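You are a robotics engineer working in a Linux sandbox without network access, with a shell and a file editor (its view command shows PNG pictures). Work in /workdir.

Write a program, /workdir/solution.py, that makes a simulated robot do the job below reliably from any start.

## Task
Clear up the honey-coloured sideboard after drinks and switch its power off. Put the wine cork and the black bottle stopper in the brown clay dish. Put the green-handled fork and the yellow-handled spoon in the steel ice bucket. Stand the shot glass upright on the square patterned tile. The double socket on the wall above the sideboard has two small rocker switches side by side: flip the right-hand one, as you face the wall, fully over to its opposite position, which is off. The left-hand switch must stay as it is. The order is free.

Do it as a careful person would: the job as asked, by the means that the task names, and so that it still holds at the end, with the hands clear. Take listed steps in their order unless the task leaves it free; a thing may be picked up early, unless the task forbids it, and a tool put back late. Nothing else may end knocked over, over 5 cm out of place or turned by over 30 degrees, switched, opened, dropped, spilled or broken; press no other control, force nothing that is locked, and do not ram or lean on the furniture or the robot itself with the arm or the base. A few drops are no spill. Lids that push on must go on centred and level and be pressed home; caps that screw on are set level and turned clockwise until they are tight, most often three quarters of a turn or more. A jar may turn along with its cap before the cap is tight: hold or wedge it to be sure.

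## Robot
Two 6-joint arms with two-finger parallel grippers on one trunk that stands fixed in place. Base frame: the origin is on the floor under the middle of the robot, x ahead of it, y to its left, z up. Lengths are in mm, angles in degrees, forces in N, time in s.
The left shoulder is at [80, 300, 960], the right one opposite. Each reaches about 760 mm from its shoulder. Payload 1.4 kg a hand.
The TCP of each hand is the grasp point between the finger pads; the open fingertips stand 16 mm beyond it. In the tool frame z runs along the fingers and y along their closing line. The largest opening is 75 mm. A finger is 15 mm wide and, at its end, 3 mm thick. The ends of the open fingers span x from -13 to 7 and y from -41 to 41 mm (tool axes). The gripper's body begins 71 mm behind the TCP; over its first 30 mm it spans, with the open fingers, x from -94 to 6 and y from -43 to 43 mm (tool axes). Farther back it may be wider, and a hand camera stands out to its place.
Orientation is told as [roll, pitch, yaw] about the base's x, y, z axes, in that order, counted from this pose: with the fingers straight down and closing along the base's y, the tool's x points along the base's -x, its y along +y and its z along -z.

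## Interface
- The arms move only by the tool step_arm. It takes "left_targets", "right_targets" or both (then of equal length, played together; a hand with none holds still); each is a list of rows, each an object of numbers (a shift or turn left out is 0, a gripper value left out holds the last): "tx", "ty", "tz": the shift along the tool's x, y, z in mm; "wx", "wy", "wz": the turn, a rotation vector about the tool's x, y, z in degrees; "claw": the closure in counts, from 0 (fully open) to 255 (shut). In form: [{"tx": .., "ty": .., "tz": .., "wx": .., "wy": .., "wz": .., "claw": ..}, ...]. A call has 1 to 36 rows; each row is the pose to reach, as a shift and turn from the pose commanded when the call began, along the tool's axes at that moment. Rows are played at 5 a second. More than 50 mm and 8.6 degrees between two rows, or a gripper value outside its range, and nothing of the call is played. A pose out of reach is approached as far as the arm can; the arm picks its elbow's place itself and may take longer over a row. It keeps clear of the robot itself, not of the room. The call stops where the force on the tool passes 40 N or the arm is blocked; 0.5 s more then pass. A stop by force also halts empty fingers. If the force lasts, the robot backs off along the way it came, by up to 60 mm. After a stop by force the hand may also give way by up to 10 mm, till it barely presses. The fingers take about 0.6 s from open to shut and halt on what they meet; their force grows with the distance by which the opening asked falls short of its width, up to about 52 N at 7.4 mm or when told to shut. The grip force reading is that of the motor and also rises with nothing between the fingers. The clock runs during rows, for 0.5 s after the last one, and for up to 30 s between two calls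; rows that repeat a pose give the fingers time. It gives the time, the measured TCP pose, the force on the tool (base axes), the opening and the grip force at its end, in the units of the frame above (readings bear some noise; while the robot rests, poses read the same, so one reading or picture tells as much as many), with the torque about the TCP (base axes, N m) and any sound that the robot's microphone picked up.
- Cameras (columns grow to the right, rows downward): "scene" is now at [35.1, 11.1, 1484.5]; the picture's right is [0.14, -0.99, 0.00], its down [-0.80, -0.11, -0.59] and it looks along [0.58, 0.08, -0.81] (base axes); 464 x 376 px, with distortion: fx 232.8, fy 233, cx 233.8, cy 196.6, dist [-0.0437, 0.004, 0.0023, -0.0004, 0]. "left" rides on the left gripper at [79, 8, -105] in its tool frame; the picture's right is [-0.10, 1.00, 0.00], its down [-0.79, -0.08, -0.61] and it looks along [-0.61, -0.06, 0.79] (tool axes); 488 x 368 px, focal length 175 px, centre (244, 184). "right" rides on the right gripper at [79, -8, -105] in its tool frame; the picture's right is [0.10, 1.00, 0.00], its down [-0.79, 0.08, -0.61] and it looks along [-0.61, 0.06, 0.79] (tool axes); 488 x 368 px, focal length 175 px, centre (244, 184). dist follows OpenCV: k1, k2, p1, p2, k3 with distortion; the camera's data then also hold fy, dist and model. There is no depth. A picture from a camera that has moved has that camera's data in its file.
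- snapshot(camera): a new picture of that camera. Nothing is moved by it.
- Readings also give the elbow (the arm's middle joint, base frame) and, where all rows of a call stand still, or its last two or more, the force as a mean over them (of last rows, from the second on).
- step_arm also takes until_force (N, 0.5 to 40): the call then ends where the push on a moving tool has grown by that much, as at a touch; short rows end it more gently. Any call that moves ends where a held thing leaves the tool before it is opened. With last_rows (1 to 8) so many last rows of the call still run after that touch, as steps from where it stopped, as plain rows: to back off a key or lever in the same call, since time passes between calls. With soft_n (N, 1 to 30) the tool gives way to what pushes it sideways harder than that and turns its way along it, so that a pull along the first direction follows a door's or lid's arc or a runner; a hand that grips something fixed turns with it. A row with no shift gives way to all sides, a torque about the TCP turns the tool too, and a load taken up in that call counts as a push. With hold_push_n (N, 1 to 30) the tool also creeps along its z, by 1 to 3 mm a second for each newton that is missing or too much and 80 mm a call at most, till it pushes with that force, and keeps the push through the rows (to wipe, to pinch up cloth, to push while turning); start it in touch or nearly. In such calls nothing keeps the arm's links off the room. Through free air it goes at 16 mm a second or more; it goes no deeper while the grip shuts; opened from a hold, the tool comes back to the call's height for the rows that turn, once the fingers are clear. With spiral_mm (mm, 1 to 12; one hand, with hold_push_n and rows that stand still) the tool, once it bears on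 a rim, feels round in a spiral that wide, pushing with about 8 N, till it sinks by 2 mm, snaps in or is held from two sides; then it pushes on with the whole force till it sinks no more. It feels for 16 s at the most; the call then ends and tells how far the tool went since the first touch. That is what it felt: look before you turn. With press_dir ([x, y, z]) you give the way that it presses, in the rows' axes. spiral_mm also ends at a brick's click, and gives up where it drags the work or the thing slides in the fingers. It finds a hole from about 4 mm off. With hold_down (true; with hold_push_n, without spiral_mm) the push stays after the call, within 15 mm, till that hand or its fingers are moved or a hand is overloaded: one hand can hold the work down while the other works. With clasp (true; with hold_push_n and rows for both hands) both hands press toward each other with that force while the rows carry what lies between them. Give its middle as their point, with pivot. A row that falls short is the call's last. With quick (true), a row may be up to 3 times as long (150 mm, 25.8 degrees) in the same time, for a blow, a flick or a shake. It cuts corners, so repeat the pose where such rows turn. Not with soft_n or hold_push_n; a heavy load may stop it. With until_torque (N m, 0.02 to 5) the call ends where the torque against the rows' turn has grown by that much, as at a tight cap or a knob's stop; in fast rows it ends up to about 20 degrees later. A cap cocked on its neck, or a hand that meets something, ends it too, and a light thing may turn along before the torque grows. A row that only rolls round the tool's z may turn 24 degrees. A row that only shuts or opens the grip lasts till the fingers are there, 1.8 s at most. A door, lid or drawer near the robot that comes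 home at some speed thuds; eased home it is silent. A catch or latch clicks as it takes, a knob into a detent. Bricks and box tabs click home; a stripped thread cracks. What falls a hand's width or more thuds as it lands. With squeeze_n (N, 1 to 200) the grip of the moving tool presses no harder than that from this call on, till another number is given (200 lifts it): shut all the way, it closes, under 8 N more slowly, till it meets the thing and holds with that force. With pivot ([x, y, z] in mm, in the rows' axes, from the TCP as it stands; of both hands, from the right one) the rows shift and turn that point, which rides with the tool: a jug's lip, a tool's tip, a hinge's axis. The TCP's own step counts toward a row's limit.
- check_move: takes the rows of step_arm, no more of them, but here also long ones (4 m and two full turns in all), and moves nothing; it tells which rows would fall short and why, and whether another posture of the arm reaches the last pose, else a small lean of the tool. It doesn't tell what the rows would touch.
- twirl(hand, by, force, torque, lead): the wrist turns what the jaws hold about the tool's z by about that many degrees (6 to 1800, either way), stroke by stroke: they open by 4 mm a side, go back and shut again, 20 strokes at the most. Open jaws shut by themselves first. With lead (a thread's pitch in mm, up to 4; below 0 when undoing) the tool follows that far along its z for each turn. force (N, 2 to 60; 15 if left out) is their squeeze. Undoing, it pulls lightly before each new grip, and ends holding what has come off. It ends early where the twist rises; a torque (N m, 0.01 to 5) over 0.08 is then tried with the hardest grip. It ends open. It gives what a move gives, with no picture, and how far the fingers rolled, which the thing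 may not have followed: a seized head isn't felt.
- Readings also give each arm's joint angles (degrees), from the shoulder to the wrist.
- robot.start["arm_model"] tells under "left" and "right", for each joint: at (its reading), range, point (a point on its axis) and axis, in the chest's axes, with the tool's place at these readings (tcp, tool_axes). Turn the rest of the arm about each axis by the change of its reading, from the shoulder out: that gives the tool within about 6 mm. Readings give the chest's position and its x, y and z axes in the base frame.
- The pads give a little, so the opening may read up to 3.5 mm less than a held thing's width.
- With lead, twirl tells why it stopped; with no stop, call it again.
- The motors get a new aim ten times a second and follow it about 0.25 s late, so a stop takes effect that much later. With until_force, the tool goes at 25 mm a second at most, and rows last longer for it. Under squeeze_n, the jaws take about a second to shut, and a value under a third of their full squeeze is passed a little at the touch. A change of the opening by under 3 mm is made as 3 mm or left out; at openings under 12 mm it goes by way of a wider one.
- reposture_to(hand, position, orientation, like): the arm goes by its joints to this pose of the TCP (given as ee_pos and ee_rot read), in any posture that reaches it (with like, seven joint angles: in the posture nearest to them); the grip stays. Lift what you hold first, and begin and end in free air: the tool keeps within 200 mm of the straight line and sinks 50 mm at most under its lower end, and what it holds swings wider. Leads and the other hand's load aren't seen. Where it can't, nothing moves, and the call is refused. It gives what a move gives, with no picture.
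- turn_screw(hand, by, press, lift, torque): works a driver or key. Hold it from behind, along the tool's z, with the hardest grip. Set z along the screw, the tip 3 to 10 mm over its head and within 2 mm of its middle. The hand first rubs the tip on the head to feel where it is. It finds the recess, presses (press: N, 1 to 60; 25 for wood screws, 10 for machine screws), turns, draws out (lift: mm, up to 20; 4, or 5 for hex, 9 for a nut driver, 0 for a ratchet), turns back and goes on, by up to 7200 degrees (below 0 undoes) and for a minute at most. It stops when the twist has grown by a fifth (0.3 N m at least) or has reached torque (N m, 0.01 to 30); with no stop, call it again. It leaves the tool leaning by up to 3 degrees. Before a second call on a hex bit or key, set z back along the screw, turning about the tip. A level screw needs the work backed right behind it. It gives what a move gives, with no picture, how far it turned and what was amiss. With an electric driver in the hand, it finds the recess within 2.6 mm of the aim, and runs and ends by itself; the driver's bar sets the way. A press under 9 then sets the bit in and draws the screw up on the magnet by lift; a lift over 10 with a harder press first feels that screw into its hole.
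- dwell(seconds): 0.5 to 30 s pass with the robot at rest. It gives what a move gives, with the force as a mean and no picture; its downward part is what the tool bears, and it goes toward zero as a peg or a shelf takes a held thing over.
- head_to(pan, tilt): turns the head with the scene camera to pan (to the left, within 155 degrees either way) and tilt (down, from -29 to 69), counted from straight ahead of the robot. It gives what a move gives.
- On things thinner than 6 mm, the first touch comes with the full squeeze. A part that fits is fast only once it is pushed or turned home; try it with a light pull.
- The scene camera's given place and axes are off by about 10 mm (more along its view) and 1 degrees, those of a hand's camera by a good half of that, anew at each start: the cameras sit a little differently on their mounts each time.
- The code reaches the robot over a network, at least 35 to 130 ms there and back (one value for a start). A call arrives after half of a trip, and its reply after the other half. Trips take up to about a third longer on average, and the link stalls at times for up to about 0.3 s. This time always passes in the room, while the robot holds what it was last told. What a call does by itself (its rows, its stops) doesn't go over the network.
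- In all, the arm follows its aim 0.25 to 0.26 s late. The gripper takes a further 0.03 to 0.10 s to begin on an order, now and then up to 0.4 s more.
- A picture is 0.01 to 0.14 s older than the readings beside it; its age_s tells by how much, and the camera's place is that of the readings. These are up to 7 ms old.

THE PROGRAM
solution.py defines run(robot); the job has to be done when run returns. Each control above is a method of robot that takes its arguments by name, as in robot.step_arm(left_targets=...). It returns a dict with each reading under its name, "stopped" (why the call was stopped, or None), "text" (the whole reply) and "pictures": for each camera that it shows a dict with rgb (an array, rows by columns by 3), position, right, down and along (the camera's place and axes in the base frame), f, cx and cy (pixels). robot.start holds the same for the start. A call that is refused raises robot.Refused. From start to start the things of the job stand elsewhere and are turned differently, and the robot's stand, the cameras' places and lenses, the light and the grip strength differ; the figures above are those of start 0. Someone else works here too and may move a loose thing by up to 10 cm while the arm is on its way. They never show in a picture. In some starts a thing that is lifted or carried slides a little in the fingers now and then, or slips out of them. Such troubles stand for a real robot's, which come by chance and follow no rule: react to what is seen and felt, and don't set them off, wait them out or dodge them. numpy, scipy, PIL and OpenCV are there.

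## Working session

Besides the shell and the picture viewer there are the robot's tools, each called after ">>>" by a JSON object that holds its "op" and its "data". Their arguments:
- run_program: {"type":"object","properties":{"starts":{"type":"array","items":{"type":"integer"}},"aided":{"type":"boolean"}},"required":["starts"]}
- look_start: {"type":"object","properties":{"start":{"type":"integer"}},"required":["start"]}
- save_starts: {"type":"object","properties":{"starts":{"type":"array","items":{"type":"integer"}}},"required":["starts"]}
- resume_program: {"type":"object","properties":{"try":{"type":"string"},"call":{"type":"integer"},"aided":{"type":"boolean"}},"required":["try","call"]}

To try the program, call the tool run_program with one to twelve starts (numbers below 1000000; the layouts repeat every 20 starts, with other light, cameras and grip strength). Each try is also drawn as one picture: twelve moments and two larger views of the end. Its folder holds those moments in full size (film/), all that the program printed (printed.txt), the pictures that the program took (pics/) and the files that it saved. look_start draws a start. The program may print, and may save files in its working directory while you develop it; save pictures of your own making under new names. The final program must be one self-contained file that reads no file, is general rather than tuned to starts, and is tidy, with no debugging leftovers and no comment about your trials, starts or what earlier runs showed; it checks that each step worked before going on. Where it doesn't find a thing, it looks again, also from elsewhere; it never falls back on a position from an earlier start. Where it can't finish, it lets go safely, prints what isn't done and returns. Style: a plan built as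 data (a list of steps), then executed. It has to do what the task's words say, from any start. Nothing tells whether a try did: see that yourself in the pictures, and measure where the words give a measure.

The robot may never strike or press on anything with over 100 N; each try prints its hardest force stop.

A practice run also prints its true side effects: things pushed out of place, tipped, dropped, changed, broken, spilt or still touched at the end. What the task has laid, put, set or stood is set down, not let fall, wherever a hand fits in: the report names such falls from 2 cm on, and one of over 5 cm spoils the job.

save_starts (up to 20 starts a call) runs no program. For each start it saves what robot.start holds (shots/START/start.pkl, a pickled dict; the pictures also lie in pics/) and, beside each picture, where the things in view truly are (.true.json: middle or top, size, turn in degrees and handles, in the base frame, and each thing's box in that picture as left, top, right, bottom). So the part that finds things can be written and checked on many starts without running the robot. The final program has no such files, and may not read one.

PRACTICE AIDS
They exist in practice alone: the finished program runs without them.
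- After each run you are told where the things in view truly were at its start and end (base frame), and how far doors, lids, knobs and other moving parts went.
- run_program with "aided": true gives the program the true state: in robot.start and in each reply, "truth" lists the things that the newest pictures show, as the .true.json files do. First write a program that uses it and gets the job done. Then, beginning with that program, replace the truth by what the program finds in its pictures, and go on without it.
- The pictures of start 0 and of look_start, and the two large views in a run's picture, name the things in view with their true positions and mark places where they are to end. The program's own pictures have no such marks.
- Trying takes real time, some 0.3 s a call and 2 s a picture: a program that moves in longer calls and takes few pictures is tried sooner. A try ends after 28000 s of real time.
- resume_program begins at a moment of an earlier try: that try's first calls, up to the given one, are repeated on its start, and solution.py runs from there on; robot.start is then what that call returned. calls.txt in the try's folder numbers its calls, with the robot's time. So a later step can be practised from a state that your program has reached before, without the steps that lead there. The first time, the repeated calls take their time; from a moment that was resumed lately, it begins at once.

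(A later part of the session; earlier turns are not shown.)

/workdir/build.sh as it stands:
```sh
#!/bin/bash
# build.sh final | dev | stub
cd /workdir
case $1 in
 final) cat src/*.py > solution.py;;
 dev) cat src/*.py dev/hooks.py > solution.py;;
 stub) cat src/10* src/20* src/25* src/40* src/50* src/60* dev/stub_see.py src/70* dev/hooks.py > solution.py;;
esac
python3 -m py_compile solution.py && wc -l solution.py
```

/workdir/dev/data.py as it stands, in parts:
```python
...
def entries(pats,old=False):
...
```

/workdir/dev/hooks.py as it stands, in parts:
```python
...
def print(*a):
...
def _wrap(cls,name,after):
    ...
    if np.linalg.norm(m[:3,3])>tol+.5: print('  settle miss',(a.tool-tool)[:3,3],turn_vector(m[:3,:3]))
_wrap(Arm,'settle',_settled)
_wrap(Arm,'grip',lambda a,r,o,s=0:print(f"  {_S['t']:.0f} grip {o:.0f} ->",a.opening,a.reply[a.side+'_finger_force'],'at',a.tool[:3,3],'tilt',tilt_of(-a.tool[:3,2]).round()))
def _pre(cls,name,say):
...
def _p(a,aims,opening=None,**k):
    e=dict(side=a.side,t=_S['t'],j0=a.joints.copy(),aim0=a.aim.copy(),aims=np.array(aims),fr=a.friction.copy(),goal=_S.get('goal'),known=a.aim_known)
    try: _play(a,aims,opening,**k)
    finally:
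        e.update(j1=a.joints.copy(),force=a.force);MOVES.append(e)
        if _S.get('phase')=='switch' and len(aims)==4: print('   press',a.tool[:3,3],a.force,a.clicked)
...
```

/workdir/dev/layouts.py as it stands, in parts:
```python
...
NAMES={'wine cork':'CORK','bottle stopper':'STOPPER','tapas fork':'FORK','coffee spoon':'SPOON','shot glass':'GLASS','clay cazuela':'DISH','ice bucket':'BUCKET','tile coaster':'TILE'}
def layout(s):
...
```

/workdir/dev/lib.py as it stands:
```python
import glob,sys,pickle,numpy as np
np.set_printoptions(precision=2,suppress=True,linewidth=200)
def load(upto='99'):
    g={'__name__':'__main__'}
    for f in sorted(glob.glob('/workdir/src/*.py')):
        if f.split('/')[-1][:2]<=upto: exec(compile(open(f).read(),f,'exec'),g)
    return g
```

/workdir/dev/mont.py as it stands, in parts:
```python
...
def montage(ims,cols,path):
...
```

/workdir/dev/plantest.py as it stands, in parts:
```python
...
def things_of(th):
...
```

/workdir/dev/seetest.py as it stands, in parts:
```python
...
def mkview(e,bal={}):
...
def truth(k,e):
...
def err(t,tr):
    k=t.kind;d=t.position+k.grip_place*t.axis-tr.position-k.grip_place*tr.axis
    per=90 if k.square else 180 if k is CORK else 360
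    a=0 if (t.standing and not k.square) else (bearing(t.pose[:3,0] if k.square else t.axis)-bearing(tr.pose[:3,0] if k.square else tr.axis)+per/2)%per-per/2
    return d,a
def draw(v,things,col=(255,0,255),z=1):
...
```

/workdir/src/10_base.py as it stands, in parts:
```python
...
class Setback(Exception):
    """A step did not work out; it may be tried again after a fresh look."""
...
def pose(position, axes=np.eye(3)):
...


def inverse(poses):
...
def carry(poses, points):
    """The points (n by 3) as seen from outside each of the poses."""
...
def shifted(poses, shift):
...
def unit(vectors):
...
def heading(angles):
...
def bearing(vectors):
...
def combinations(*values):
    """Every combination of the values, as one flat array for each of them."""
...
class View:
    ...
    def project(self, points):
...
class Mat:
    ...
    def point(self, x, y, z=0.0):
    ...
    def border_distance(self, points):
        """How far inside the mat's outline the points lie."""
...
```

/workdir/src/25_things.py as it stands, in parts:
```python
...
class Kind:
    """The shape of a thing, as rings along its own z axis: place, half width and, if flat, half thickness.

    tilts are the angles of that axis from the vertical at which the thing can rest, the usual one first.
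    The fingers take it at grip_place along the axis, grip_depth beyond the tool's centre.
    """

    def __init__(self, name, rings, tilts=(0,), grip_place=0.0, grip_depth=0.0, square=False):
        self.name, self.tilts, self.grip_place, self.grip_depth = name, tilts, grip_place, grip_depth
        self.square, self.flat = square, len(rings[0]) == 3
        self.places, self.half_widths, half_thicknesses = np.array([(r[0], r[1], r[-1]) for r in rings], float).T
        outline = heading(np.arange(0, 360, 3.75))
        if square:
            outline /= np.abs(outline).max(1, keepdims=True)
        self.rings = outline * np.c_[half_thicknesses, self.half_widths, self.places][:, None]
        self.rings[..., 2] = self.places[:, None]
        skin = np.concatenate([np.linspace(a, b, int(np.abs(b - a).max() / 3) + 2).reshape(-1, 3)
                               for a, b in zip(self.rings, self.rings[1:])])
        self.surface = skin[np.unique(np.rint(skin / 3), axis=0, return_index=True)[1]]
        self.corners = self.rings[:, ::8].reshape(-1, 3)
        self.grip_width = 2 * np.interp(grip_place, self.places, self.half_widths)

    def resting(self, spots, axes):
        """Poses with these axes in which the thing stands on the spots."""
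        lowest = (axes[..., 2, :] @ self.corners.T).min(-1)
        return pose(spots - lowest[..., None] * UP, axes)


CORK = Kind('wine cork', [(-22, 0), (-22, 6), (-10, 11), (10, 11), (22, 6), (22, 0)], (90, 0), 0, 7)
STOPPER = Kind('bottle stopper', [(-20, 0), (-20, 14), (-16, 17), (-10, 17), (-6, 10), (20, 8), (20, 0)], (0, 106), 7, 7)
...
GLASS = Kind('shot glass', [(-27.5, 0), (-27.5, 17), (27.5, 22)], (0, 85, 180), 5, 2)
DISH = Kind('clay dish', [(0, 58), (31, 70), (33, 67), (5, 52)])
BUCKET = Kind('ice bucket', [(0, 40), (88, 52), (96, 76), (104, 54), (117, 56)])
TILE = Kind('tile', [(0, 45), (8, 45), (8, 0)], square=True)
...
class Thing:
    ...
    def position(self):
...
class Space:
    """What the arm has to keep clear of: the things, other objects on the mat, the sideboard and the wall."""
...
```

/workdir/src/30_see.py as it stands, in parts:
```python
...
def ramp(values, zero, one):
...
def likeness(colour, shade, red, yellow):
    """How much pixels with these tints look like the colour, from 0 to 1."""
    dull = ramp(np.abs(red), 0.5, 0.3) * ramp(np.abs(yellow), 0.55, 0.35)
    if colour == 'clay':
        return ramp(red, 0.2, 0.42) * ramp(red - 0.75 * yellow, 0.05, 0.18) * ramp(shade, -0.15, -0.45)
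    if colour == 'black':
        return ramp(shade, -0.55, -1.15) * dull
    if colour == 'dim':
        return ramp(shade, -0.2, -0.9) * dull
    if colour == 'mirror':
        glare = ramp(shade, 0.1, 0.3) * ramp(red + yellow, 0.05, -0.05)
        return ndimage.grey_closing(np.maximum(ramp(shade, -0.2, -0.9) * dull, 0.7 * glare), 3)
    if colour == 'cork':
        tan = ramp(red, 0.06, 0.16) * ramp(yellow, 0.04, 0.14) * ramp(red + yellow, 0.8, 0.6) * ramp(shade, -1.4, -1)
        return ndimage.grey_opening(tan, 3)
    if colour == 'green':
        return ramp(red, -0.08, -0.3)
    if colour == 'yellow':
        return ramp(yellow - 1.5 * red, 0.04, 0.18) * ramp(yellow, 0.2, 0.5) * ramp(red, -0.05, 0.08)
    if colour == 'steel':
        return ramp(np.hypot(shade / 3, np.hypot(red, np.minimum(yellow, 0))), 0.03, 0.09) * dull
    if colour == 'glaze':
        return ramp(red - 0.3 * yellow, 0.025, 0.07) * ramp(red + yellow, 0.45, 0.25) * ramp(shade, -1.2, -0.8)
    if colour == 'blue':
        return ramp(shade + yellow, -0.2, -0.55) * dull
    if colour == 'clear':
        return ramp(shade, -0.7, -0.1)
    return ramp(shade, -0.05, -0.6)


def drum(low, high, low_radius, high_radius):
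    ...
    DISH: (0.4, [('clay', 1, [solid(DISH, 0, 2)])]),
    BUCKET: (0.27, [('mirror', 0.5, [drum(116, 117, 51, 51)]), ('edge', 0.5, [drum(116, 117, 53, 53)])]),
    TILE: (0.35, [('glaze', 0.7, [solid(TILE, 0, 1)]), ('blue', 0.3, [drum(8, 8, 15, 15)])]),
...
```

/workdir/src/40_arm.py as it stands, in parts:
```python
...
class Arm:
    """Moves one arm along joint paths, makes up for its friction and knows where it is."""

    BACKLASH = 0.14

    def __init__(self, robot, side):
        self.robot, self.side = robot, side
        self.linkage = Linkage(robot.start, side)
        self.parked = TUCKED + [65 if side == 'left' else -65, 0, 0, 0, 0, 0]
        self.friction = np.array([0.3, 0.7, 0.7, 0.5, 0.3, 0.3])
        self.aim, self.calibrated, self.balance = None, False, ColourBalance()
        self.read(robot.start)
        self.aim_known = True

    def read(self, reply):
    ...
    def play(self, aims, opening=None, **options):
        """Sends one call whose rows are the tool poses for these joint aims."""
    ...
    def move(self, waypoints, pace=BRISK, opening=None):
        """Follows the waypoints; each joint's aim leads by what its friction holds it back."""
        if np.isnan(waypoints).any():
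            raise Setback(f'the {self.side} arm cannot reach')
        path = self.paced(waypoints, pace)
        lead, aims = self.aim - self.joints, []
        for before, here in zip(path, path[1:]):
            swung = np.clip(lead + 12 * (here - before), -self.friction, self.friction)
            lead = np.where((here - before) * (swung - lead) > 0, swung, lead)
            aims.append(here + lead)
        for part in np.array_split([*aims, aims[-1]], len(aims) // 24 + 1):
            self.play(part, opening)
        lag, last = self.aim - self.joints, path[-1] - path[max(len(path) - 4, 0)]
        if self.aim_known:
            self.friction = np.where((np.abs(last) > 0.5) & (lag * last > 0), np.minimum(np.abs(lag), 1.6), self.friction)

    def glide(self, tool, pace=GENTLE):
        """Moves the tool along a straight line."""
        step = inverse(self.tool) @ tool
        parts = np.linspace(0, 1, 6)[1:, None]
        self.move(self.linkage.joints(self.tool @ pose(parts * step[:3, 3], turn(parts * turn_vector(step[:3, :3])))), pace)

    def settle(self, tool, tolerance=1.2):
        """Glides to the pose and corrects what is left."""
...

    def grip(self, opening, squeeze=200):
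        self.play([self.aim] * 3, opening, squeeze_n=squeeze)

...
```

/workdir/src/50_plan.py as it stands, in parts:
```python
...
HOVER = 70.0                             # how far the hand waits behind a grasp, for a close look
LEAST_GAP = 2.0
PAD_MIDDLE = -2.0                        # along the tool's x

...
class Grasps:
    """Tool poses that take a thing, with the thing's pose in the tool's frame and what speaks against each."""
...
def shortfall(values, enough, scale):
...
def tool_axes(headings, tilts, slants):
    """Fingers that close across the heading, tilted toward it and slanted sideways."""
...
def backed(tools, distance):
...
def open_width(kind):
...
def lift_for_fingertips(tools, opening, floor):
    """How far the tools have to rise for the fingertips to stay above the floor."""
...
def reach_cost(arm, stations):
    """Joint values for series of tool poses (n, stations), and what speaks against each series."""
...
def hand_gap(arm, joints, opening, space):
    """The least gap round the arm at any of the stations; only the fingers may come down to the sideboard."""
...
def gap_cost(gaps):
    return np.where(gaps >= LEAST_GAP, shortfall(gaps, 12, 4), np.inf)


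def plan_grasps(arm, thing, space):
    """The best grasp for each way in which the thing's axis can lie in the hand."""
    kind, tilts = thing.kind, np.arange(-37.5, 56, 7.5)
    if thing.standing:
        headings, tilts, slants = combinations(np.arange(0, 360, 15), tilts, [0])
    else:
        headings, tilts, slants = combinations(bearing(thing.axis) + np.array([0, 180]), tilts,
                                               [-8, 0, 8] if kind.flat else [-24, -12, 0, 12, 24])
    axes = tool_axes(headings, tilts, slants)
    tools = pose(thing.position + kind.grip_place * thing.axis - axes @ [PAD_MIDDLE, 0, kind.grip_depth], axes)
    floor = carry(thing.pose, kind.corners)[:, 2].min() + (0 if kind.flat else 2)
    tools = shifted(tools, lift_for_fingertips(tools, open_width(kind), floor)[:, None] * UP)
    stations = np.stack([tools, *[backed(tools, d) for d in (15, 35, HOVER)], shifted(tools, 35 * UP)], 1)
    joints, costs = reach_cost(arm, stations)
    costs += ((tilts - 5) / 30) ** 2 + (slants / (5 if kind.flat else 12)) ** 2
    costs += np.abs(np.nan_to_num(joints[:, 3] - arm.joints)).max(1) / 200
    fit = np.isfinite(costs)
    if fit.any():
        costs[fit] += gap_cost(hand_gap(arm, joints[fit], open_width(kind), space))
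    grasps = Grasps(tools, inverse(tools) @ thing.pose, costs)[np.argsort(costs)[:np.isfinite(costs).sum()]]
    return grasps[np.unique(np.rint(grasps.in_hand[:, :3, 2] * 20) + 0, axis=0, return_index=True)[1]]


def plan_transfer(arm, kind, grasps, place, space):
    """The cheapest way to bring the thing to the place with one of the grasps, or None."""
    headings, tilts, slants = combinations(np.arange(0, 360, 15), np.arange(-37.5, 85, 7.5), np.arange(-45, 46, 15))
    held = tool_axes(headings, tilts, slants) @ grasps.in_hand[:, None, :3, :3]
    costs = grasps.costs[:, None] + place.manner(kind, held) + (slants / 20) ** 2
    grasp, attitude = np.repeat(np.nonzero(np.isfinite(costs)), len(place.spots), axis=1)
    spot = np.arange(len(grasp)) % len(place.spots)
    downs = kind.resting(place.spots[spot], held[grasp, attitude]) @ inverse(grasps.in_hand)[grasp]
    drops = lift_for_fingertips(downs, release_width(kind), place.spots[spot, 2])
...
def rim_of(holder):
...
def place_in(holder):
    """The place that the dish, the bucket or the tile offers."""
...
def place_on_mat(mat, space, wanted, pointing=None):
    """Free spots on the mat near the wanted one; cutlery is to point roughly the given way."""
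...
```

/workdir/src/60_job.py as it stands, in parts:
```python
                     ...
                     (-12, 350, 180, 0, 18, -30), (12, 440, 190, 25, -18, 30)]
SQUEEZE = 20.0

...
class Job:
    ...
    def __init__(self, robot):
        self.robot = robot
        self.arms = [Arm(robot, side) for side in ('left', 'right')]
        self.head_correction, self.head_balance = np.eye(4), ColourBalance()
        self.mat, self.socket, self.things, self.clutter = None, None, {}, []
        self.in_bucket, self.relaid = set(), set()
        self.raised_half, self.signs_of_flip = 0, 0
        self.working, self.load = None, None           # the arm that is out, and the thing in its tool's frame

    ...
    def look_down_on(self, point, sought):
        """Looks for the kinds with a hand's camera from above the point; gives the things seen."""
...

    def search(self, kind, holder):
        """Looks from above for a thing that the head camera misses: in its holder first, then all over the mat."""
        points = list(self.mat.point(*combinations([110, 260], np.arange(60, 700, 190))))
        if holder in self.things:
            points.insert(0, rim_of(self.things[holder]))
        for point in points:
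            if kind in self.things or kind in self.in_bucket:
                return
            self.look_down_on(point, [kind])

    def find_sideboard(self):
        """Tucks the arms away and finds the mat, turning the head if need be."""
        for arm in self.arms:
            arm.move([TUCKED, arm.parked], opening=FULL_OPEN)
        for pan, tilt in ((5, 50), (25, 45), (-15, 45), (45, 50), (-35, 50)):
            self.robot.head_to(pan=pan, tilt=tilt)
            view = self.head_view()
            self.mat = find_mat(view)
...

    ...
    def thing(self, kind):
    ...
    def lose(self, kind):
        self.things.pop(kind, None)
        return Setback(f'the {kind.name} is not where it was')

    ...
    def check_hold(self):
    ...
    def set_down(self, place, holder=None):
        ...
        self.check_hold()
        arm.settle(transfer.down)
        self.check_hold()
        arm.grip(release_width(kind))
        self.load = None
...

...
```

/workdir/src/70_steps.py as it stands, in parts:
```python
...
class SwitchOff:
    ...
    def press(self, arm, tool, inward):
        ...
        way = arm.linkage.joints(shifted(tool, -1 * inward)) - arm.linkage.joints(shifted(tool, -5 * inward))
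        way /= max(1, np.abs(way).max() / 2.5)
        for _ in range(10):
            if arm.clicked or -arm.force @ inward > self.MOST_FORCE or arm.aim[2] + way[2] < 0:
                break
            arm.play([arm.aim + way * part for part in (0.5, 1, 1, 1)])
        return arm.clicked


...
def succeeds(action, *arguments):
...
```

```bash
cd /workdir && export OMP_NUM_THREADS=1 OPENBLAS_NUM_THREADS=1 && python3 - <<'EOF'
s=open('src/30_see.py').read()
s=s.replace("""    if colour == 'dim':
        return ramp(shade, -0.2, -0.9) * dull
""","").replace("BUCKET: (0.27, [('mirror', 0.5, [drum(116, 117, 51, 51)])","BUCKET: (0.26, [('mirror', 0.5, [drum(116, 117, 55, 55)])")
open('src/30_see.py','w').write(s)
EOF
head -12 runs/007_start7/debug.txt; cd dev; python3 headtest.py '007*'; cat > t8.py <<'EOF'
from seetest import *
E=list(entries(['007_start7']));e=E[2];v,mat=mkview(e)
c=v.project(mat.point(170,300)).astype(int);z=4
T=[truth(k,e) for k in KINDS]
im=draw(v,T,z=z)[max(c[1]-65,0)*z:(c[1]+50)*z,max(c[0]-110,0)*z:(c[0]+100)*z]
montage([im],1,'/workdir/view/m2.png');print(e['truth']['ice bucket'],E[0]['truth']['ice bucket'],E[6]['truth']['ice bucket'])
EOF
python3 t8.py
```

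```text
12 survey
  12 #3 scene dish 588,271 | tile 560,564 | pper 429,206 | fork 378,342 | poon 443,465 | cork 373,231 | lass 376,518 MISSING ice bucket in:
44 cal left 38 tips True [-1.6  0.6  0.2  5.  -3.9  0.9 -0.6  1.2  2.8] res [0.3 0.7 1.2]
44 survey
  48 #12 scene dish 2,4 | tile 2,5 | pper -1,4 | fork 0,5 | poon 0,8 | cork 1,7 | lass 4,11 MISSING ice bucket in:
79 cal right 44 tips False [-4.2  1.2 -3.6 -9.3  0.6 -1.4  3.1 -1.8 -3.8] res [0.5 0.9 2.9]
79 survey
  87 #21 scene dish 2,4 | tile 2,5 | pper -1,4 | fork 0,5 | poon 0,9 | cork 1,7 | lass 4,11 MISSING ice bucket in:
87 lookout [423.2 226.4 763. ]
  94 #22 left dish -1,-1 | pper -0,1 | cork -0,0 MISSING ice bucket in:
94 lookout [424.7 416.4 763. ]
  97 #23 left poon -0,1 MISSING ice bucket in:
60
clay dish       57 true [0.54 0.58 0.61 0.7 ] false [0.   0.   0.73] d [ 1.41  5.89 14.34] a [0. 0.] shot27:FALSE
ice bucket      58 true [0.35 0.38 0.39 0.45] false [0.09 0.24 0.32] d [ 3.    4.81 17.91] a [0. 0.] shot7:FALSE
tile            49 true [0.55 0.66 0.69 0.73] false [0.18 0.3  0.39] d [ 2.24  5.57 15.05] a [0.7  2.58] 
bottle stopper  57 true [0.   0.65 0.71 0.8 ] false [0.24 0.71 0.91] d [ 1.58  4.17 10.16] a [0. 0.] shot7:FALSE shot27:FALSE
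fork            43 true [0.63 0.66 0.68 0.74] false [0.   0.   0.35] d [ 1.5   3.49 31.95] a [0.33 1.3 ] 
spoon           50 true [0.42 0.48 0.57 0.71] false [0.17 0.31 0.56] d [ 2.26  6.88 13.28] a [0.7  1.44] shot39:FLIP
wine cork       57 true [0.   0.46 0.54 0.75] false [0.28 0.49 0.85] d [ 2.5   5.59 11.37] a [ 3.6  12.56] shot7:FALSE shot15:FALSE shot27:FALSE
shot glass      49 true [0.   0.3  0.46 0.55] false [0.17 0.22 0.37] d [ 3.81  8.97 18.37] a [0. 0.] 007s2:50:MISS shot11:TILT shot31:TILT
{'name': 'ice bucket', 'centre': [570.0, 432.0, 822.0], 'size': [152.0, 114.0, 118.0], 'yaw': 0.0, 'tilt': 0, 'foot_top_z': [763.0, 881.0]} {'name': 'ice bucket', 'centre': [570.0, 432.0, 822.0], 'size': [152.0, 114.0, 118.0], 'yaw': 0.0, 'tilt': 0, 'foot_top_z': [763.0, 881.0]} {'name': 'ice bucket', 'centre': [570.0, 432.0, 822.0], 'size': [152.0, 114.0, 118.0], 'yaw': 0.0, 'tilt': 0, 'foot_top_z': [763.0, 881.0]}
```

View /workdir/view/m2.png

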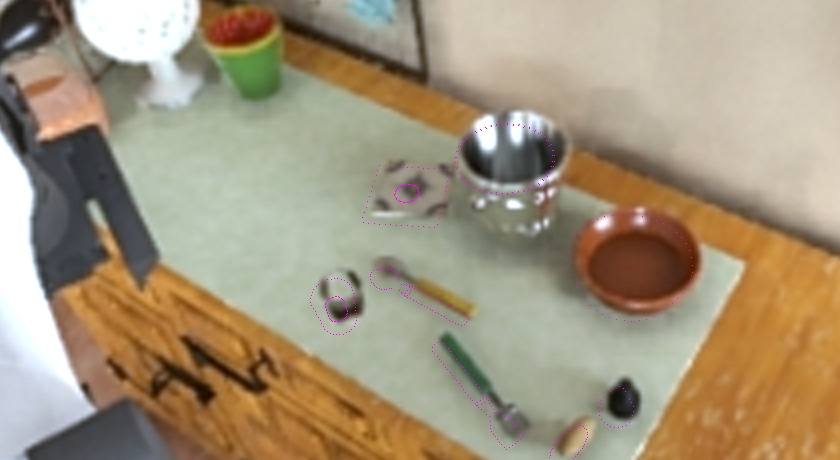

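```bash
cd /workdir/dev && cat fr.py; cat > t10.py <<'EOF'
from lib import *
G=load('20');grav=G['Linkage'].gravity
for r in ['007_start2','007_start5','007_start17','007_start7']:
    M=pickle.load(open(f'/workdir/runs/{r}/moves.pkl','rb'))
    for side in('left','right'):
        m=[e for e in M if e['side']==side and e['known'] and e['goal'] is not None and np.allclose(e['aims'][-1],e['aims'][-2])]
        out=[]
        for j in range(6):
            big=[(e['aims'][-1,j]-e['j1'][j])*np.sign(e['aims'][-1,j]-e['aims'][max(-4,-len(e['aims'])),j]) for e in m if abs(e['aims'][-1,j]-e['aims'][max(-4,-len(e['aims'])),j])>1 and np.abs(e['aims'][-1]-e['j1']).max()<2]
            small=[(e['aims'][-1,j]-e['j1'][j])*np.sign(e['j1'][j]-e['j0'][j]) for e in m if .05<abs(e['j1'][j]-e['j0'][j]) and np.abs(e['goal']-e['j0']).max()<2 and np.abs(e['aims'][-1]-e['j1']).max()<2]
            out.append(f'{np.median(big):.2f}±{np.std(big):.2f}/{np.median(small) if small else 0:.2f}±{np.std(small) if small else 0:.2f}')
        print(r[4:],side[0],len(m),' '.join(out))
M=pickle.load(open(f'/workdir/runs/007_start5/moves.pkl','rb'))
k=0
for a,b,c in zip(M,M[1:],M[2:]):
    if a['goal'] is not None and b['goal'] is not None and c['goal'] is not None and np.allclose(a['goal'],b['goal']) and np.allclose(a['goal'],c['goal']) and len(b['aims'])<6 and len(c['aims'])<6:
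        print(round(b['t']),'want',(b['goal']-b['j0'])[:4],'got',(b['j1']-b['j0'])[:4],'lead0',(b['aim0']-b['j0'])[:4],'lead1',(b['aims'][-1]-b['j1'])[:4]);k+=1
        if k>16: break
EOF
python3 t10.py 2>/dev/null
```

```text
from seetest import *
R=[]
for f in sorted(glob.glob('../runs/00[457]*/moves.pkl')):
    M=pickle.load(open(f,'rb'))
    for side in('left','right'):
        r=[]
        for m in M:
            if m['side']!=side or m['goal'] is None or not m['known'] or np.abs(m['aims'][-1]-m['aims'][-2]).max()>1e-9 or np.abs(m['force']).max()>14: continue
            A=np.r_[[m['aim0']],m['aims']];last=A[-1]-A[max(len(A)-5,0)];mv=m['j1']-m['j0']
            r.append((np.sign(last)*(np.abs(last)>.8)*(np.abs(mv)>.3),m['aims'][-1]-m['j1'],Linkage.gravity(m['j1']),np.abs(last),m['goal']-m['j1']))
        if len(r)<25: continue
        s,lag,g,sz,miss=map(np.array,zip(*r));o=[]
        for j in range(6):
            k=s[:,j]!=0;X=np.c_[s[k,j],np.ones(k.sum())];c=least_squares(lambda c:X@c-lag[k,j],[0,0],loss='soft_l1',f_scale=.1).x
            o.append(f'{c[0]:.2f}{c[1]:+.2f}~{np.median(np.abs(X@c-lag[k,j]))*1.5:.2f}');R+=[(j,a,b,cc,d) for a,b,cc,d in zip(s[k,j],lag[k,j]/c[0],g[k,j],sz[k,j])]
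        print(f.split('/')[2][:3]+f.split('start')[1][:2],side[0],*o,'miss',(np.median(np.abs(miss),0)*1.5)[1:4])
R=np.array(R)
for j in range(1,4):
    r=R[R[:,0]==j];X=np.c_[r[:,1],r[:,1]*abs(r[:,3]),np.ones(len(r)),r[:,3],r[:,1]*np.log(r[:,4])];c=least_squares(lambda c:X@c-r[:,2],np.zeros(5),loss='soft_l1',f_scale=.2).x
    print(j,'s,s|g|,1,g,s*log(size)',c,'res',np.median(abs(X@c-r[:,2]))*1.5,'g',np.percentile(r[:,3],[10,90]))
start2 l 99 0.40±0.34/0.33±0.14 0.74±0.32/0.71±0.69 0.29±0.46/0.29±0.31 0.29±0.34/0.12±0.57 0.38±0.22/0.18±0.58 0.33±0.19/0.29±0.28
start2 r 105 0.36±0.24/0.35±0.24 0.54±0.39/0.87±0.25 0.31±0.48/0.40±0.46 0.32±0.30/0.19±0.46 0.33±0.09/0.15±0.16 0.35±0.16/0.22±0.13
start5 l 61 0.20±0.27/0.31±0.11 0.71±0.42/0.77±0.52 0.42±0.61/0.36±0.48 0.37±0.54/0.09±0.41 0.34±0.23/0.14±0.12 0.35±0.19/0.20±0.17
start5 r 85 0.41±0.20/0.32±0.11 0.85±0.35/0.63±0.65 0.53±0.36/0.19±0.43 0.43±0.32/0.30±0.55 0.49±0.16/0.24±0.21 0.30±0.22/0.16±0.14
start17 l 105 0.38±0.25/0.32±0.26 0.67±0.36/0.77±0.34 0.37±0.35/0.45±0.25 0.34±0.31/0.29±0.67 0.53±0.23/0.21±0.25 0.24±0.23/0.17±0.22
start17 r 50 0.43±0.27/0.41±0.12 0.56±0.37/0.91±0.32 0.22±0.45/0.24±0.29 0.16±0.32/0.12±0.33 0.40±0.16/0.20±0.14 0.46±0.17/0.22±0.14
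start7 l 444 0.20±0.32/0.33±0.27 0.80±0.40/0.88±0.33 0.46±0.64/0.42±0.43 0.36±0.40/0.37±0.58 0.44±0.17/0.27±0.12 0.30±0.21/0.24±0.18
start7 r 10 0.35±0.25/0.00±0.00 0.75±0.07/0.00±0.00 0.66±0.31/0.00±0.00 0.46±0.28/0.00±0.00 0.23±0.24/0.00±0.00 0.31±0.22/0.00±0.00
98 want [-0.27 -0.27  0.45 -0.76] got [-0.36 -0.06  1.15 -1.46] lead0 [ 0.48  0.52  0.71 -0.92] lead1 [-0.39 -0.73  0.01 -0.23]
99 want [ 0.09 -0.21 -0.71  0.7 ] got [ 0.24 -0.35 -0.39  0.41] lead0 [-0.39 -0.73  0.01 -0.23] lead1 [ 0.33 -0.59 -1.03  0.51]
104 want [-0.27  0.89 -1.04 -0.11] got [-0.31  0.96 -1.79  1.09] lead0 [ 0.21  1.42 -0.02 -0.62] lead1 [-0.17  1.35 -0.28 -1.81]
105 want [ 0.04 -0.07  0.75 -1.19] got [-0.   -0.02  0.09 -0.61] lead0 [-0.17  1.35 -0.28 -1.81] lead1 [ 0.25  0.53  0.94 -2.4 ]
121 want [-0.17 -0.34  0.27 -0.69] got [-0.07 -0.05  0.64 -1.21] lead0 [ 0.28  0.52 -0.38 -0.99] lead1 [-0.38 -0.81  0.01 -0.47]
122 want [-0.1  -0.29 -0.37  0.51] got [-0.15 -0.17 -0.2   0.89] lead0 [-0.38 -0.81  0.01 -0.47] lead1 [-0.32 -0.93 -0.55  0.1 ]
123 want [ 0.05 -0.12 -0.17 -0.37] got [-0.01  0.01 -0.98 -0.02] lead0 [-0.32 -0.93 -0.55  0.1 ] lead1 [ 0.34 -1.05  0.27 -0.45]
130 want [-0.31  0.41 -0.12 -0.46] got [-0.18  0.39 -0.38 -0.33] lead0 [-0.03  0.93  0.21 -0.84] lead1 [-0.41  0.95  0.05 -0.96]
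131 want [-0.13  0.02  0.26 -0.13] got [-0.26 -0.05  0.12 -0.46] lead0 [-0.41  0.95  0.05 -0.96] lead1 [-0.28  1.02  0.35 -0.63]
178 want [ 0.25  0.58 -0.29  0.01] got [ 0.36  0.34  0.01 -0.46] lead0 [ 0.53  0.63  0.23 -0.34] lead1 [ 0.41  0.86 -0.52  0.3 ]
180 want [-0.11  0.24 -0.3   0.47] got [-0.34  0.34 -0.38  0.41] lead0 [ 0.41  0.86 -0.52  0.3 ] lead1 [-0.3   0.76 -0.45  0.4 ]
214 want [-0.11  0.1   0.13 -0.22] got [-0.08  0.16  0.38 -0.4 ] lead0 [ 0.33  0.73 -0.57 -0.52] lead1 [-0.32  0.67  0.32 -0.35]
216 want [-0.03 -0.06 -0.25  0.18] got [-0.16 -0.04 -0.71  1.01] lead0 [-0.32  0.67  0.32 -0.35] lead1 [-0.18 -0.09 -0.1  -0.3 ]
220 want [ 0.09 -0.09  0.34 -0.69] got [ 0.22 -0.15  0.46 -1.17] lead0 [ 0.4   0.64 -0.23 -0.86] lead1 [ 0.27 -0.39  0.1  -0.38]
221 want [-0.13  0.06 -0.12  0.48] got [-0.02  0.12 -0.01  0.53] lead0 [ 0.27 -0.39  0.1  -0.38] lead1 [-0.4   0.27 -0.34  0.33]
236 want [-0.04  0.45 -0.84 -0.27] got [-0.11  0.69 -0.99 -0.52] lead0 [ 0.3   1.98  0.36 -0.9 ] lead1 [-0.05  1.75 -0.21 -0.65]
271 want [ 0.11  0.07 -0.47 -0.05] got [ 0.08  0.13 -0.29 -0.26] lead0 [-0.4   1.05  0.5  -0.77] lead1 [ 0.43  0.99 -0.68 -0.55]
```

```bash
cd /workdir && grep -n -E "press|SOUND|STOP|socket|switch" runs/007_start5/debug.txt | head -34; grep -n -E "press|SOUND|STOP" runs/007_start2/debug.txt | head -12; cd dev; cat > t8.py <<'EOF'
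from seetest import *
E=list(entries(['007_start5']))
for i in (20,27,28,29,30):
    t=E[i]['truth'];print(i,E[i]['t'],E[i]['phase'],t['coffee spoon']['centre'],t['coffee spoon']['yaw'],t['ice bucket']['centre'],t['ice bucket']['yaw'],None if E[i]['tool'] is None else E[i]['tool'][:3,3])
from layouts import layout
print([layout(s)[1].get('ice bucket',{}).get('yaw') for s in range(20)])
EOF
python3 t8.py
```

```text
84:399 switch
85:  408 #52 socket [476.2 -57.8 305.1] 1 7.0
86:  410 #53 socket [476.2 -58.9 304.6] 1 7.0
87:   press [ 755.  -261.7 1068.7] [-6.   0.6  0.1] False
88:  412 #54 socket [476.4 -59.2 304.5] 1 7.0
89:   press [ 759.4 -260.  1072.7] [-7.4 -0.7  1.4] False
90:  413 #55 socket [476.7 -58.  304.5] 1 7.0
91:413 switch
92:   press [ 776.9 -257.5 1073.1] [ 0.4 -0.4 -2.3] False
93:   press [ 790.3 -255.3 1074. ] [-12.9  -0.3  -0. ] False
94:   press [ 792.5 -255.4 1074.4] [-13.2  -0.3  -0.4] False
95:  STOP stopped in row 4 (right hand): the force on the tool passed its limit at 43 N (the readings are from after the stop); the commanded pose is now the measured one
96:  SOUND heard click
97:   press [ 794.6 -256.6 1075.6] [-38.4  -1.2  -1.7] True
100:   press [ 767.2 -268.1 1092.4] [ 0.2  0.1 -3.2] False
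103:438 switch
104:  447 #57 socket [476.6 -58.  304.8] -1 -7.0
105:   press [ 730.1 -254.4 1071.3] [-2.7  0.8  0.2] False
106:  448 #58 socket [476.4 -58.9 304.8] -1 -7.0
107:   press [ 754.2 -258.5 1070.6] [-7.5  0.9 -0.2] False
108:  450 #59 socket [476.4 -59.1 304.2] -1 -7.0
109:  452 #60 socket [476.6 -59.6 304.8] -1 -7.0
110:452 switch
111:   press [ 789.6 -259.5 1065.3] [-11.5  -0.5  -0.1] False
112:   press [ 792.6 -259.3 1063.8] [-15.9  -0.6  -0.5] False
113:  SOUND heard click
114:   press [ 795.2 -259.2 1063.2] [-27.7  -1.1  -1.1] True
115:  464 #61 socket [476.2 -58.5 305.7] 1 7.0
125:   press [ 717.  -258.1 1067.8] [-6.   0.2  0.1] False
129:   press [ 753.8 -259.  1075. ] [-9.8 -0.2 -0.5] False
130:  SOUND heard click
131:   press [ 756.5 -258.8 1075.7] [-15.   -0.7   0.2] True
20 77.3 survey [480.0, 100.0, 767.0] 90.0 [583.0, 89.0, 822.0] -88.0 [352.32  26.74 951.39]
27 173.5 take spoon left [466.1 115.8 767.5] [480.0, 100.0, 767.0] 90.0 [583.0, 89.0, 822.0] -87.0 [448.4   56.03 849.91]
28 182.0 take spoon left [466.1 115.8 767.5] [491.0, 154.0, 767.0] 90.0 [583.0, 89.0, 822.0] -87.0 [458.99  58.97 813.22]
29 195.0 survey [491.0, 154.0, 767.0] 90.0 [583.0, 89.0, 822.0] -87.0 None
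30 195.0 survey [491.0, 154.0, 767.0] 90.0 [583.0, 89.0, 822.0] -87.0 None
[9.0, 0.0, -71.0, 84.0, 0.0, -88.0, 164.0, 0.0, 0.0, 0.0, 53.0, -174.0, -111.0, 9.0, 0.0, 4.0, -118.0, -95.0, 90.0, 64.0]
```

```bash
cd /workdir
cd dev && cat > stress.py <<'EOF'
from plantest import *
from multiprocessing import Pool
GOAL={FORK:BUCKET,SPOON:BUCKET,CORK:DISH,STOPPER:DISH,GLASS:TILE}
def setup(s,e=0):
    st,th=layout(s);m=th['green table protector']['centre'];mat=Mat([m[0]-174,m[1]-595],0)
    class R: start=st
    arms=[Arm(R,x) for x in('left','right')]
    for a in arms: a.linkage.errors[3]=e;a.linkage.errors[6]=4.2*e;a.joints=a.parked.copy()
    for n in NAMES:
        if n not in th: th[n]=layout(s+20)[1].get(n) or {'tapas fork':dict(centre=[378,335],yaw=-110),'bottle stopper':dict(centre=[429,200],yaw=0),'wine cork':dict(centre=[373,225],yaw=0)}[n]
    return mat,arms,things_of(th)
def solve(mat,arms,T,k):
    T=dict(T);h=GOAL[k]
    def best(place):
        sp=Space(mat,427,T.values(),[]);sp2=Space(mat,427,[t for t in T.values() if t.kind is not k],[])
        c=[x for x in [plan_transfer(a,k,plan_grasps(a,T[k],sp),place(sp2),sp2) for a in arms] if x]
        return min(c,key=lambda x:x.cost,default=None)
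    d=best(lambda sp:place_in(T[h]))
    if d and d.cost<9: return 'direct',d.cost
    w=min(((a.linkage.shoulder-T[h].position)*[1,1,0] for a in arms),key=np.linalg.norm)
    r=best(lambda sp:place_on_mat(mat,sp,T[h].position+210*unit(w),bearing(w)))
    if r and (not d or r.cost<d.cost):
        T[k]=Thing(k,r.down@r.in_hand);d=best(lambda sp:place_in(T[h]))
        return ('relay',max(d.cost,r.cost)) if d else ('NOPLACE',0)
    return ('direct',d.cost) if d else ('NOGRASP' if not r else 'NOPLACE',0)
def case(i):
    rng=np.random.default_rng(i);s=i%20;mat,arms,T=setup(s,rng.normal()*2.5)
    while 1:
        k=KINDS[rng.integers(8)];t=Thing(k,shifted(T[k].pose,heading(rng.uniform(0,360))*rng.uniform(40,100)))
        P=carry(t.pose,k.surface)*[1,1,0];O=np.concatenate([carry(o.pose,o.kind.surface)[carry(o.pose,o.kind.surface)[:,2]<TOP+60] for o in T.values() if o.kind is not k])*[1,1,0]
        g=cKDTree(O).query(P)[0].min()
        if g>8 and mat.border_distance(P).min()>-5 and all(np.linalg.norm((t.position-T[h].position)[:2])>60 for h in FLOORS if h is not k): break
    T[k]=t;near=[x for x in GOAL if x is k or GOAL[x] is k or np.linalg.norm(T[x].position-t.position)<130]
    return [(i,k.name,x.name,round(g),*solve(mat,arms,T,x),T[x].position[:2].round().tolist(),T[GOAL[x]].position[:2].round().tolist()) for x in near]
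if __name__=='__main__':
    with Pool(2) as p: R=sum(p.map(case,range(int(sys.argv[1]),int(sys.argv[2])),2),[])
    from collections import Counter
    print(Counter(r[4] for r in R),np.percentile([r[5] for r in R],[50,90,97,100]))
    for r in [r for r in R if r[4][0]=='N'][:24]: print(*r[:5],*r[6:])
EOF
export OMP_NUM_THREADS=1 OPENBLAS_NUM_THREADS=1; time python3 stress.py 0 200
```

```text
Counter({'direct': 325, 'relay': 23, 'NOGRASP': 19, 'NOPLACE': 4}) [ 1.75  6.9   9.26 19.89]
8 shot glass spoon 8 NOGRASP [530.0, 200.0] [670.0, 170.0]
9 shot glass spoon 35 NOGRASP [480.0, 50.0] [620.0, 20.0]
14 shot glass spoon 20 NOGRASP [480.0, 50.0] [620.0, 20.0]
17 shot glass fork 28 NOPLACE [396.0, 111.0] [567.0, 92.0]
24 fork fork 17 NOGRASP [437.0, 3.0] [570.0, 28.0]
28 ice bucket spoon 13 NOGRASP [530.0, 200.0] [674.0, 128.0]
30 wine cork fork 9 NOGRASP [510.0, 90.0] [677.0, 137.0]
41 shot glass spoon 13 NOGRASP [480.0, 150.0] [620.0, 120.0]
47 wine cork wine cork 8 NOGRASP [405.0, 174.0] [574.0, 274.0]
55 spoon fork 13 NOGRASP [422.0, -77.0] [553.0, -98.0]
83 shot glass spoon 35 NOPLACE [454.0, 97.0] [638.0, 66.0]
90 spoon spoon 27 NOGRASP [578.0, 180.0] [677.0, 137.0]
98 spoon spoon 38 NOGRASP [517.0, 78.0] [585.0, 0.0]
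103 spoon spoon 17 NOPLACE [437.0, 140.0] [638.0, 66.0]
115 fork fork 21 NOGRASP [469.0, -77.0] [553.0, -98.0]
121 ice bucket spoon 15 NOGRASP [480.0, 150.0] [580.0, 154.0]
125 bottle stopper bottle stopper 35 NOGRASP [593.0, -11.0] [640.0, -130.0]
136 fork spoon 9 NOGRASP [480.0, -6.0] [605.0, -45.0]
141 shot glass spoon 42 NOGRASP [480.0, 150.0] [620.0, 120.0]
165 shot glass spoon 16 NOGRASP [480.0, 100.0] [583.0, 89.0]
172 spoon spoon 14 NOPLACE [397.0, -21.0] [570.0, 1.0]
175 fork fork 13 NOGRASP [467.0, -39.0] [553.0, -98.0]
188 shot glass spoon 10 NOGRASP [530.0, 200.0] [670.0, 170.0]
real	6m45.332s
user	13m2.623s
sys	0m16.311s
```

```bash
cd /workdir && python3 - <<'EOF'
s=open('src/25_things.py').read()
s=s.replace("""    The fingers take it at grip_place along the axis, grip_depth beyond the tool's centre.
    \"\"\"

    def __init__(self, name, rings, tilts=(0,), grip_place=0.0, grip_depth=0.0, square=False):
        self.name, self.tilts, self.grip_place, self.grip_depth = name, tilts, grip_place, grip_depth
""","""    The fingers take it at one of the grip_places along the axis, at best the first, grip_depth beyond the TCP.
    \"\"\"

    def __init__(self, name, rings, tilts=(0,), grip_places=(0,), grip_depth=0, square=False):
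        self.name, self.tilts, self.grip_places, self.grip_depth = name, tilts, grip_places, grip_depth
""")
s=s.replace("np.interp(grip_place, self.places","np.interp(grip_places[0], self.places")
a=s.index("CORK = Kind(");b=s.index("DISH = Kind(")
s=s[:a]+"""CORK = Kind('wine cork', [(-22, 0), (-22, 6), (-10, 11), (10, 11), (22, 6), (22, 0)], (90, 0), (0,), 7)
STOPPER = Kind('bottle stopper', [(-20, 0), (-20, 14), (-16, 17), (-10, 17), (-6, 10), (20, 8), (20, 0)],
               (0, 106), (7,), 7)
FORK = Kind('fork', [(-70, 5, 3), (-66, 7, 4.5), (14, 6.5, 4.5), (15, 3, 1.5), (34, 3, 1.5), (44, 11, 2), (70, 11, 2)],
            (90,), (-54, -62, -36, -16, 4), 11)
SPOON = Kind('spoon', [(-65, 5, 3), (-61, 7, 4.5), (13, 6.5, 4.5), (14, 3, 1.5), (29, 3, 1.5), (38, 12, 4),
                       (48, 14, 4.5), (58, 11, 4), (65, 3, 1.5)], (90,), (-50, -57, -34, -15, 4), 11)
GLASS = Kind('shot glass', [(-27.5, 0), (-27.5, 17), (27.5, 22)], (0, 85, 180), (5,), 2)
"""+s[b:]
s=s.replace("(88, 52), (96, 76), (104, 54)","(88, 52), (96, 70), (104, 54)")
open('src/25_things.py','w').write(s)

s=open('src/50_plan.py').read()
a=s.index("def plan_grasps");b=s.index("def plan_transfer")
s=s[:a]+'''def plan_grasps(arm, thing, space):
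    """The best grasp for each way in which the thing can lie in the hand."""
    kind, tilts = thing.kind, np.arange(-45, 56, 7.5)
    if thing.standing:
        headings, slants = np.arange(0, 360, 15), [0]
    else:
        headings, slants = bearing(thing.axis) + np.array([0, 180]), np.arange(-2, 3) * (6 if kind.flat else 12)
    headings, tilts, slants, places = combinations(headings, tilts, slants, kind.grip_places)
    axes = tool_axes(headings, tilts, slants)
    tools = pose(thing.position + places[:, None] * thing.axis - axes @ [PAD_MIDDLE, 0, kind.grip_depth], axes)
    floor = carry(thing.pose, kind.corners)[:, 2].min() + (0 if kind.flat else 2)
    tools = shifted(tools, lift_for_fingertips(tools, open_width(kind), floor)[:, None] * UP)
    stations = np.stack([tools, *[backed(tools, d) for d in (15, 35, HOVER)], shifted(tools, 35 * UP)], 1)
    joints, costs = reach_cost(arm, stations)
    costs += ((tilts - 5) / 30) ** 2 + (slants / (5 if kind.flat else 12)) ** 2 + 2 * (places != kind.grip_places[0])
    costs += np.abs(np.nan_to_num(joints[:, 3] - arm.joints)).max(1) / 200
    fit = np.isfinite(costs)
    if fit.any():
        costs[fit] += gap_cost(hand_gap(arm, joints[fit], open_width(kind), space))
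    order = np.argsort(costs)[:np.isfinite(costs).sum()]
    grasps = Grasps(tools, inverse(tools) @ thing.pose, costs)[order]
    ways = np.c_[np.rint(grasps.in_hand[:, :3, 2] * 20) + 0, places[order]]
    return grasps[np.sort(np.unique(ways, axis=0, return_index=True)[1])[:MOST_GRASPS]]


'''+s[b:]
s=s.replace("LEAST_GAP = 2.0\n","LEAST_GAP = 0.0\nMOST_GRASPS = 80\n")
s=s.replace("shortfall(gaps, 12, 4), np.inf)","shortfall(gaps, 12, 4) + shortfall(gaps, 3, 1), np.inf)")
open('src/50_plan.py','w').write(s)
EOF
sed -i 's/k\.grip_place\*/k.grip_places[0]*/g' dev/seetest.py
cd dev && cat > stress2.py <<'EOF'
from stress import *
if __name__=='__main__':
    t0=time.time()
    with Pool(2) as p: R=sum(p.map(case,[int(x) for x in sys.argv[1].split(',')],1),[])
    for r in R:
        if r[4][0]=='N' or r[5]>12: print(*r[:5],round(r[5],1),*r[6:])
    print(len(R),time.time()-t0)
EOF
export OMP_NUM_THREADS=1 OPENBLAS_NUM_THREADS=1; timeout 500 python3 stress2.py 8,9,14,17,24,28,30,41,47,55,83,90,98,103,115,121,125,136,141,165,172,175,188
```

```text
8 shot glass spoon 8 relay 30.3 [530.0, 200.0] [670.0, 170.0]
14 shot glass spoon 20 relay 17.9 [480.0, 50.0] [620.0, 20.0]
17 ice bucket spoon 26 NOPLACE 0 [463.0, 120.0] [581.0, 154.0]
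28 ice bucket spoon 19 NOPLACE 0 [530.0, 200.0] [674.0, 128.0]
47 wine cork wine cork 8 NOGRASP 0 [405.0, 174.0] [574.0, 274.0]
83 shot glass spoon 35 NOPLACE 0 [454.0, 97.0] [638.0, 66.0]
90 spoon spoon 27 relay 15.1 [578.0, 180.0] [677.0, 137.0]
98 spoon spoon 38 relay 16.3 [517.0, 78.0] [585.0, 0.0]
115 fork fork 21 relay 16.9 [469.0, -77.0] [553.0, -98.0]
121 ice bucket spoon 21 relay 22.0 [480.0, 150.0] [580.0, 154.0]
125 bottle stopper bottle stopper 35 direct 15.5 [593.0, -11.0] [640.0, -130.0]
136 fork spoon 9 relay 17.9 [480.0, -6.0] [605.0, -45.0]
165 shot glass spoon 16 NOPLACE 0 [480.0, 100.0] [583.0, 89.0]
175 fork fork 13 relay 25.8 [467.0, -39.0] [553.0, -98.0]
188 shot glass spoon 10 relay 19.9 [530.0, 200.0] [670.0, 170.0]
50 317.10921931266785
```

```bash
cd /workdir && python3 - <<'EOF'
s=open('src/40_arm.py').read()
s=s.replace("""    BACKLASH = 0.14
""","""    BACKLASH = 0.14
    FRICTION = np.array([0.33, 0.75, 0.38, 0.3, 0.3, 0.28])     # degrees by which each joint trails its aim
    MOST_LEAD = FRICTION + 1.1                                   # keeps a blocked arm from pressing hard
""")
s=s.replace("        self.friction = np.array([0.3, 0.7, 0.7, 0.5, 0.3, 0.3])\n","")
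a=s.index("        lead, aims = self.aim - self.joints, []");b=s.index("    def glide(")
s=s[:a]+'''        lead = np.clip(self.aim - self.joints, -self.MOST_LEAD, self.MOST_LEAD)
        excess = self.aim - self.joints - lead
        aims = list(np.linspace(self.aim, self.aim - excess, int(np.abs(excess).max() / 1.5) + 1)[1:])
        for before, here in zip(path, path[1:]):
            swung = np.clip(lead + 12 * (here - before), -self.FRICTION, self.FRICTION)
            lead = np.where((here - before) * (swung - lead) > 0, swung, lead)
            aims.append(here + lead)
        for part in np.array_split([*aims, aims[-1]], len(aims) // 24 + 1):
            self.play(part, opening)

'''+s[b:]
s=s.replace('''    def grip(self''','''    def lower(self, tool):
        """Goes down to the pose in short steps, unless something bears the load sooner; gives the height left."""
        stalls = 0
        for _ in range(30):
            height = (self.tool - tool)[2, 3]
            if height < 1.5 or stalls == 2:
                break
            step = min(np.clip(height - 30, 5, 20), height)
            self.glide(shifted(tool, (height - step) * UP))
            stalls = stalls + 1 if (self.tool - tool)[2, 3] > height - step / 3 else 0
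        self.play(np.linspace(self.aim, self.joints, 4)[1:])
        return height

    def grip(self''')
open('src/40_arm.py','w').write(s)

s=open('src/60_job.py').read()
s=s.replace("SQUEEZE = 20.0","SQUEEZE = 35.0")
s=s.replace("self.in_bucket, self.relaid = set(), set()","self.in_bucket, self.relaid, self.searched = set(), set(), []")
a=s.index("    def search(self");b=s.index("    def find_sideboard")
s=s[:a]+'''    def search(self, kind, holder):
        """Looks from above for a thing that the head camera misses: in its holder first, then all over the mat."""
        height = 0 if BUCKET in self.things else BUCKET.places.max()
        points = [rim_of(self.things[holder])] if holder in self.things else []
        if self.searched.count(kind) < 2:
            points += list(self.mat.point(*combinations([110, 260], np.arange(60, 700, 190)), height))
        for point in points:
            if kind in self.things or kind in self.in_bucket:
                return
            self.look_down_on(point, [kind])
        self.searched.append(kind)

'''+s[b:]
s=s.replace("""        self.things.pop(kind, None)
        return Setback""","""        if kind not in FLOORS:
            self.things.pop(kind, None)
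        return Setback""")
s=s.replace("""        arm.settle(transfer.down)
        self.check_hold()
""","""        if arm.lower(shifted(transfer.down, -2 * UP)) > 40:
            arm.glide(transfer.over)
            raise Setback(f'something is in the way of the {kind.name}')
        self.check_hold()
""")
open('src/60_job.py','w').write(s)

s=open('src/70_steps.py').read()
s=s.replace("""            arm.play([arm.aim + way * part for part in (0.5, 1, 1, 1)])
""","""            if not succeeds(arm.play, [arm.aim + way * part for part in (0.5, 1, 1, 1)]):
                break
""")
s=s.replace("way /= max(1, np.abs(way).max() / 2.5)","way /= max(1, np.abs(way).max() / 1.2)").replace("for _ in range(10):\n            if arm.clicked","for _ in range(16):\n            if arm.clicked")
open('src/70_steps.py','w').write(s)

s=open('dev/hooks.py').read()
s=s.replace("fr=a.friction.copy(),","phase=_S.get('phase'),").replace("e.update(j1=a.joints.copy(),force=a.force)","e.update(j1=a.joints.copy(),force=a.force,opening=a.opening,tool=a.tool)")
s=s.replace("_wrap(Arm,'settle',_settled)","_wrap(Arm,'settle',_settled)\n_wrap(Arm,'lower',lambda a,r,t:print(f'  lower left {r:.1f}',(a.tool-t)[:3,3],'open',a.opening))")
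open('dev/hooks.py','w').write(s)
EOF
./build.sh dev
```

```text
1862 solution.py
```

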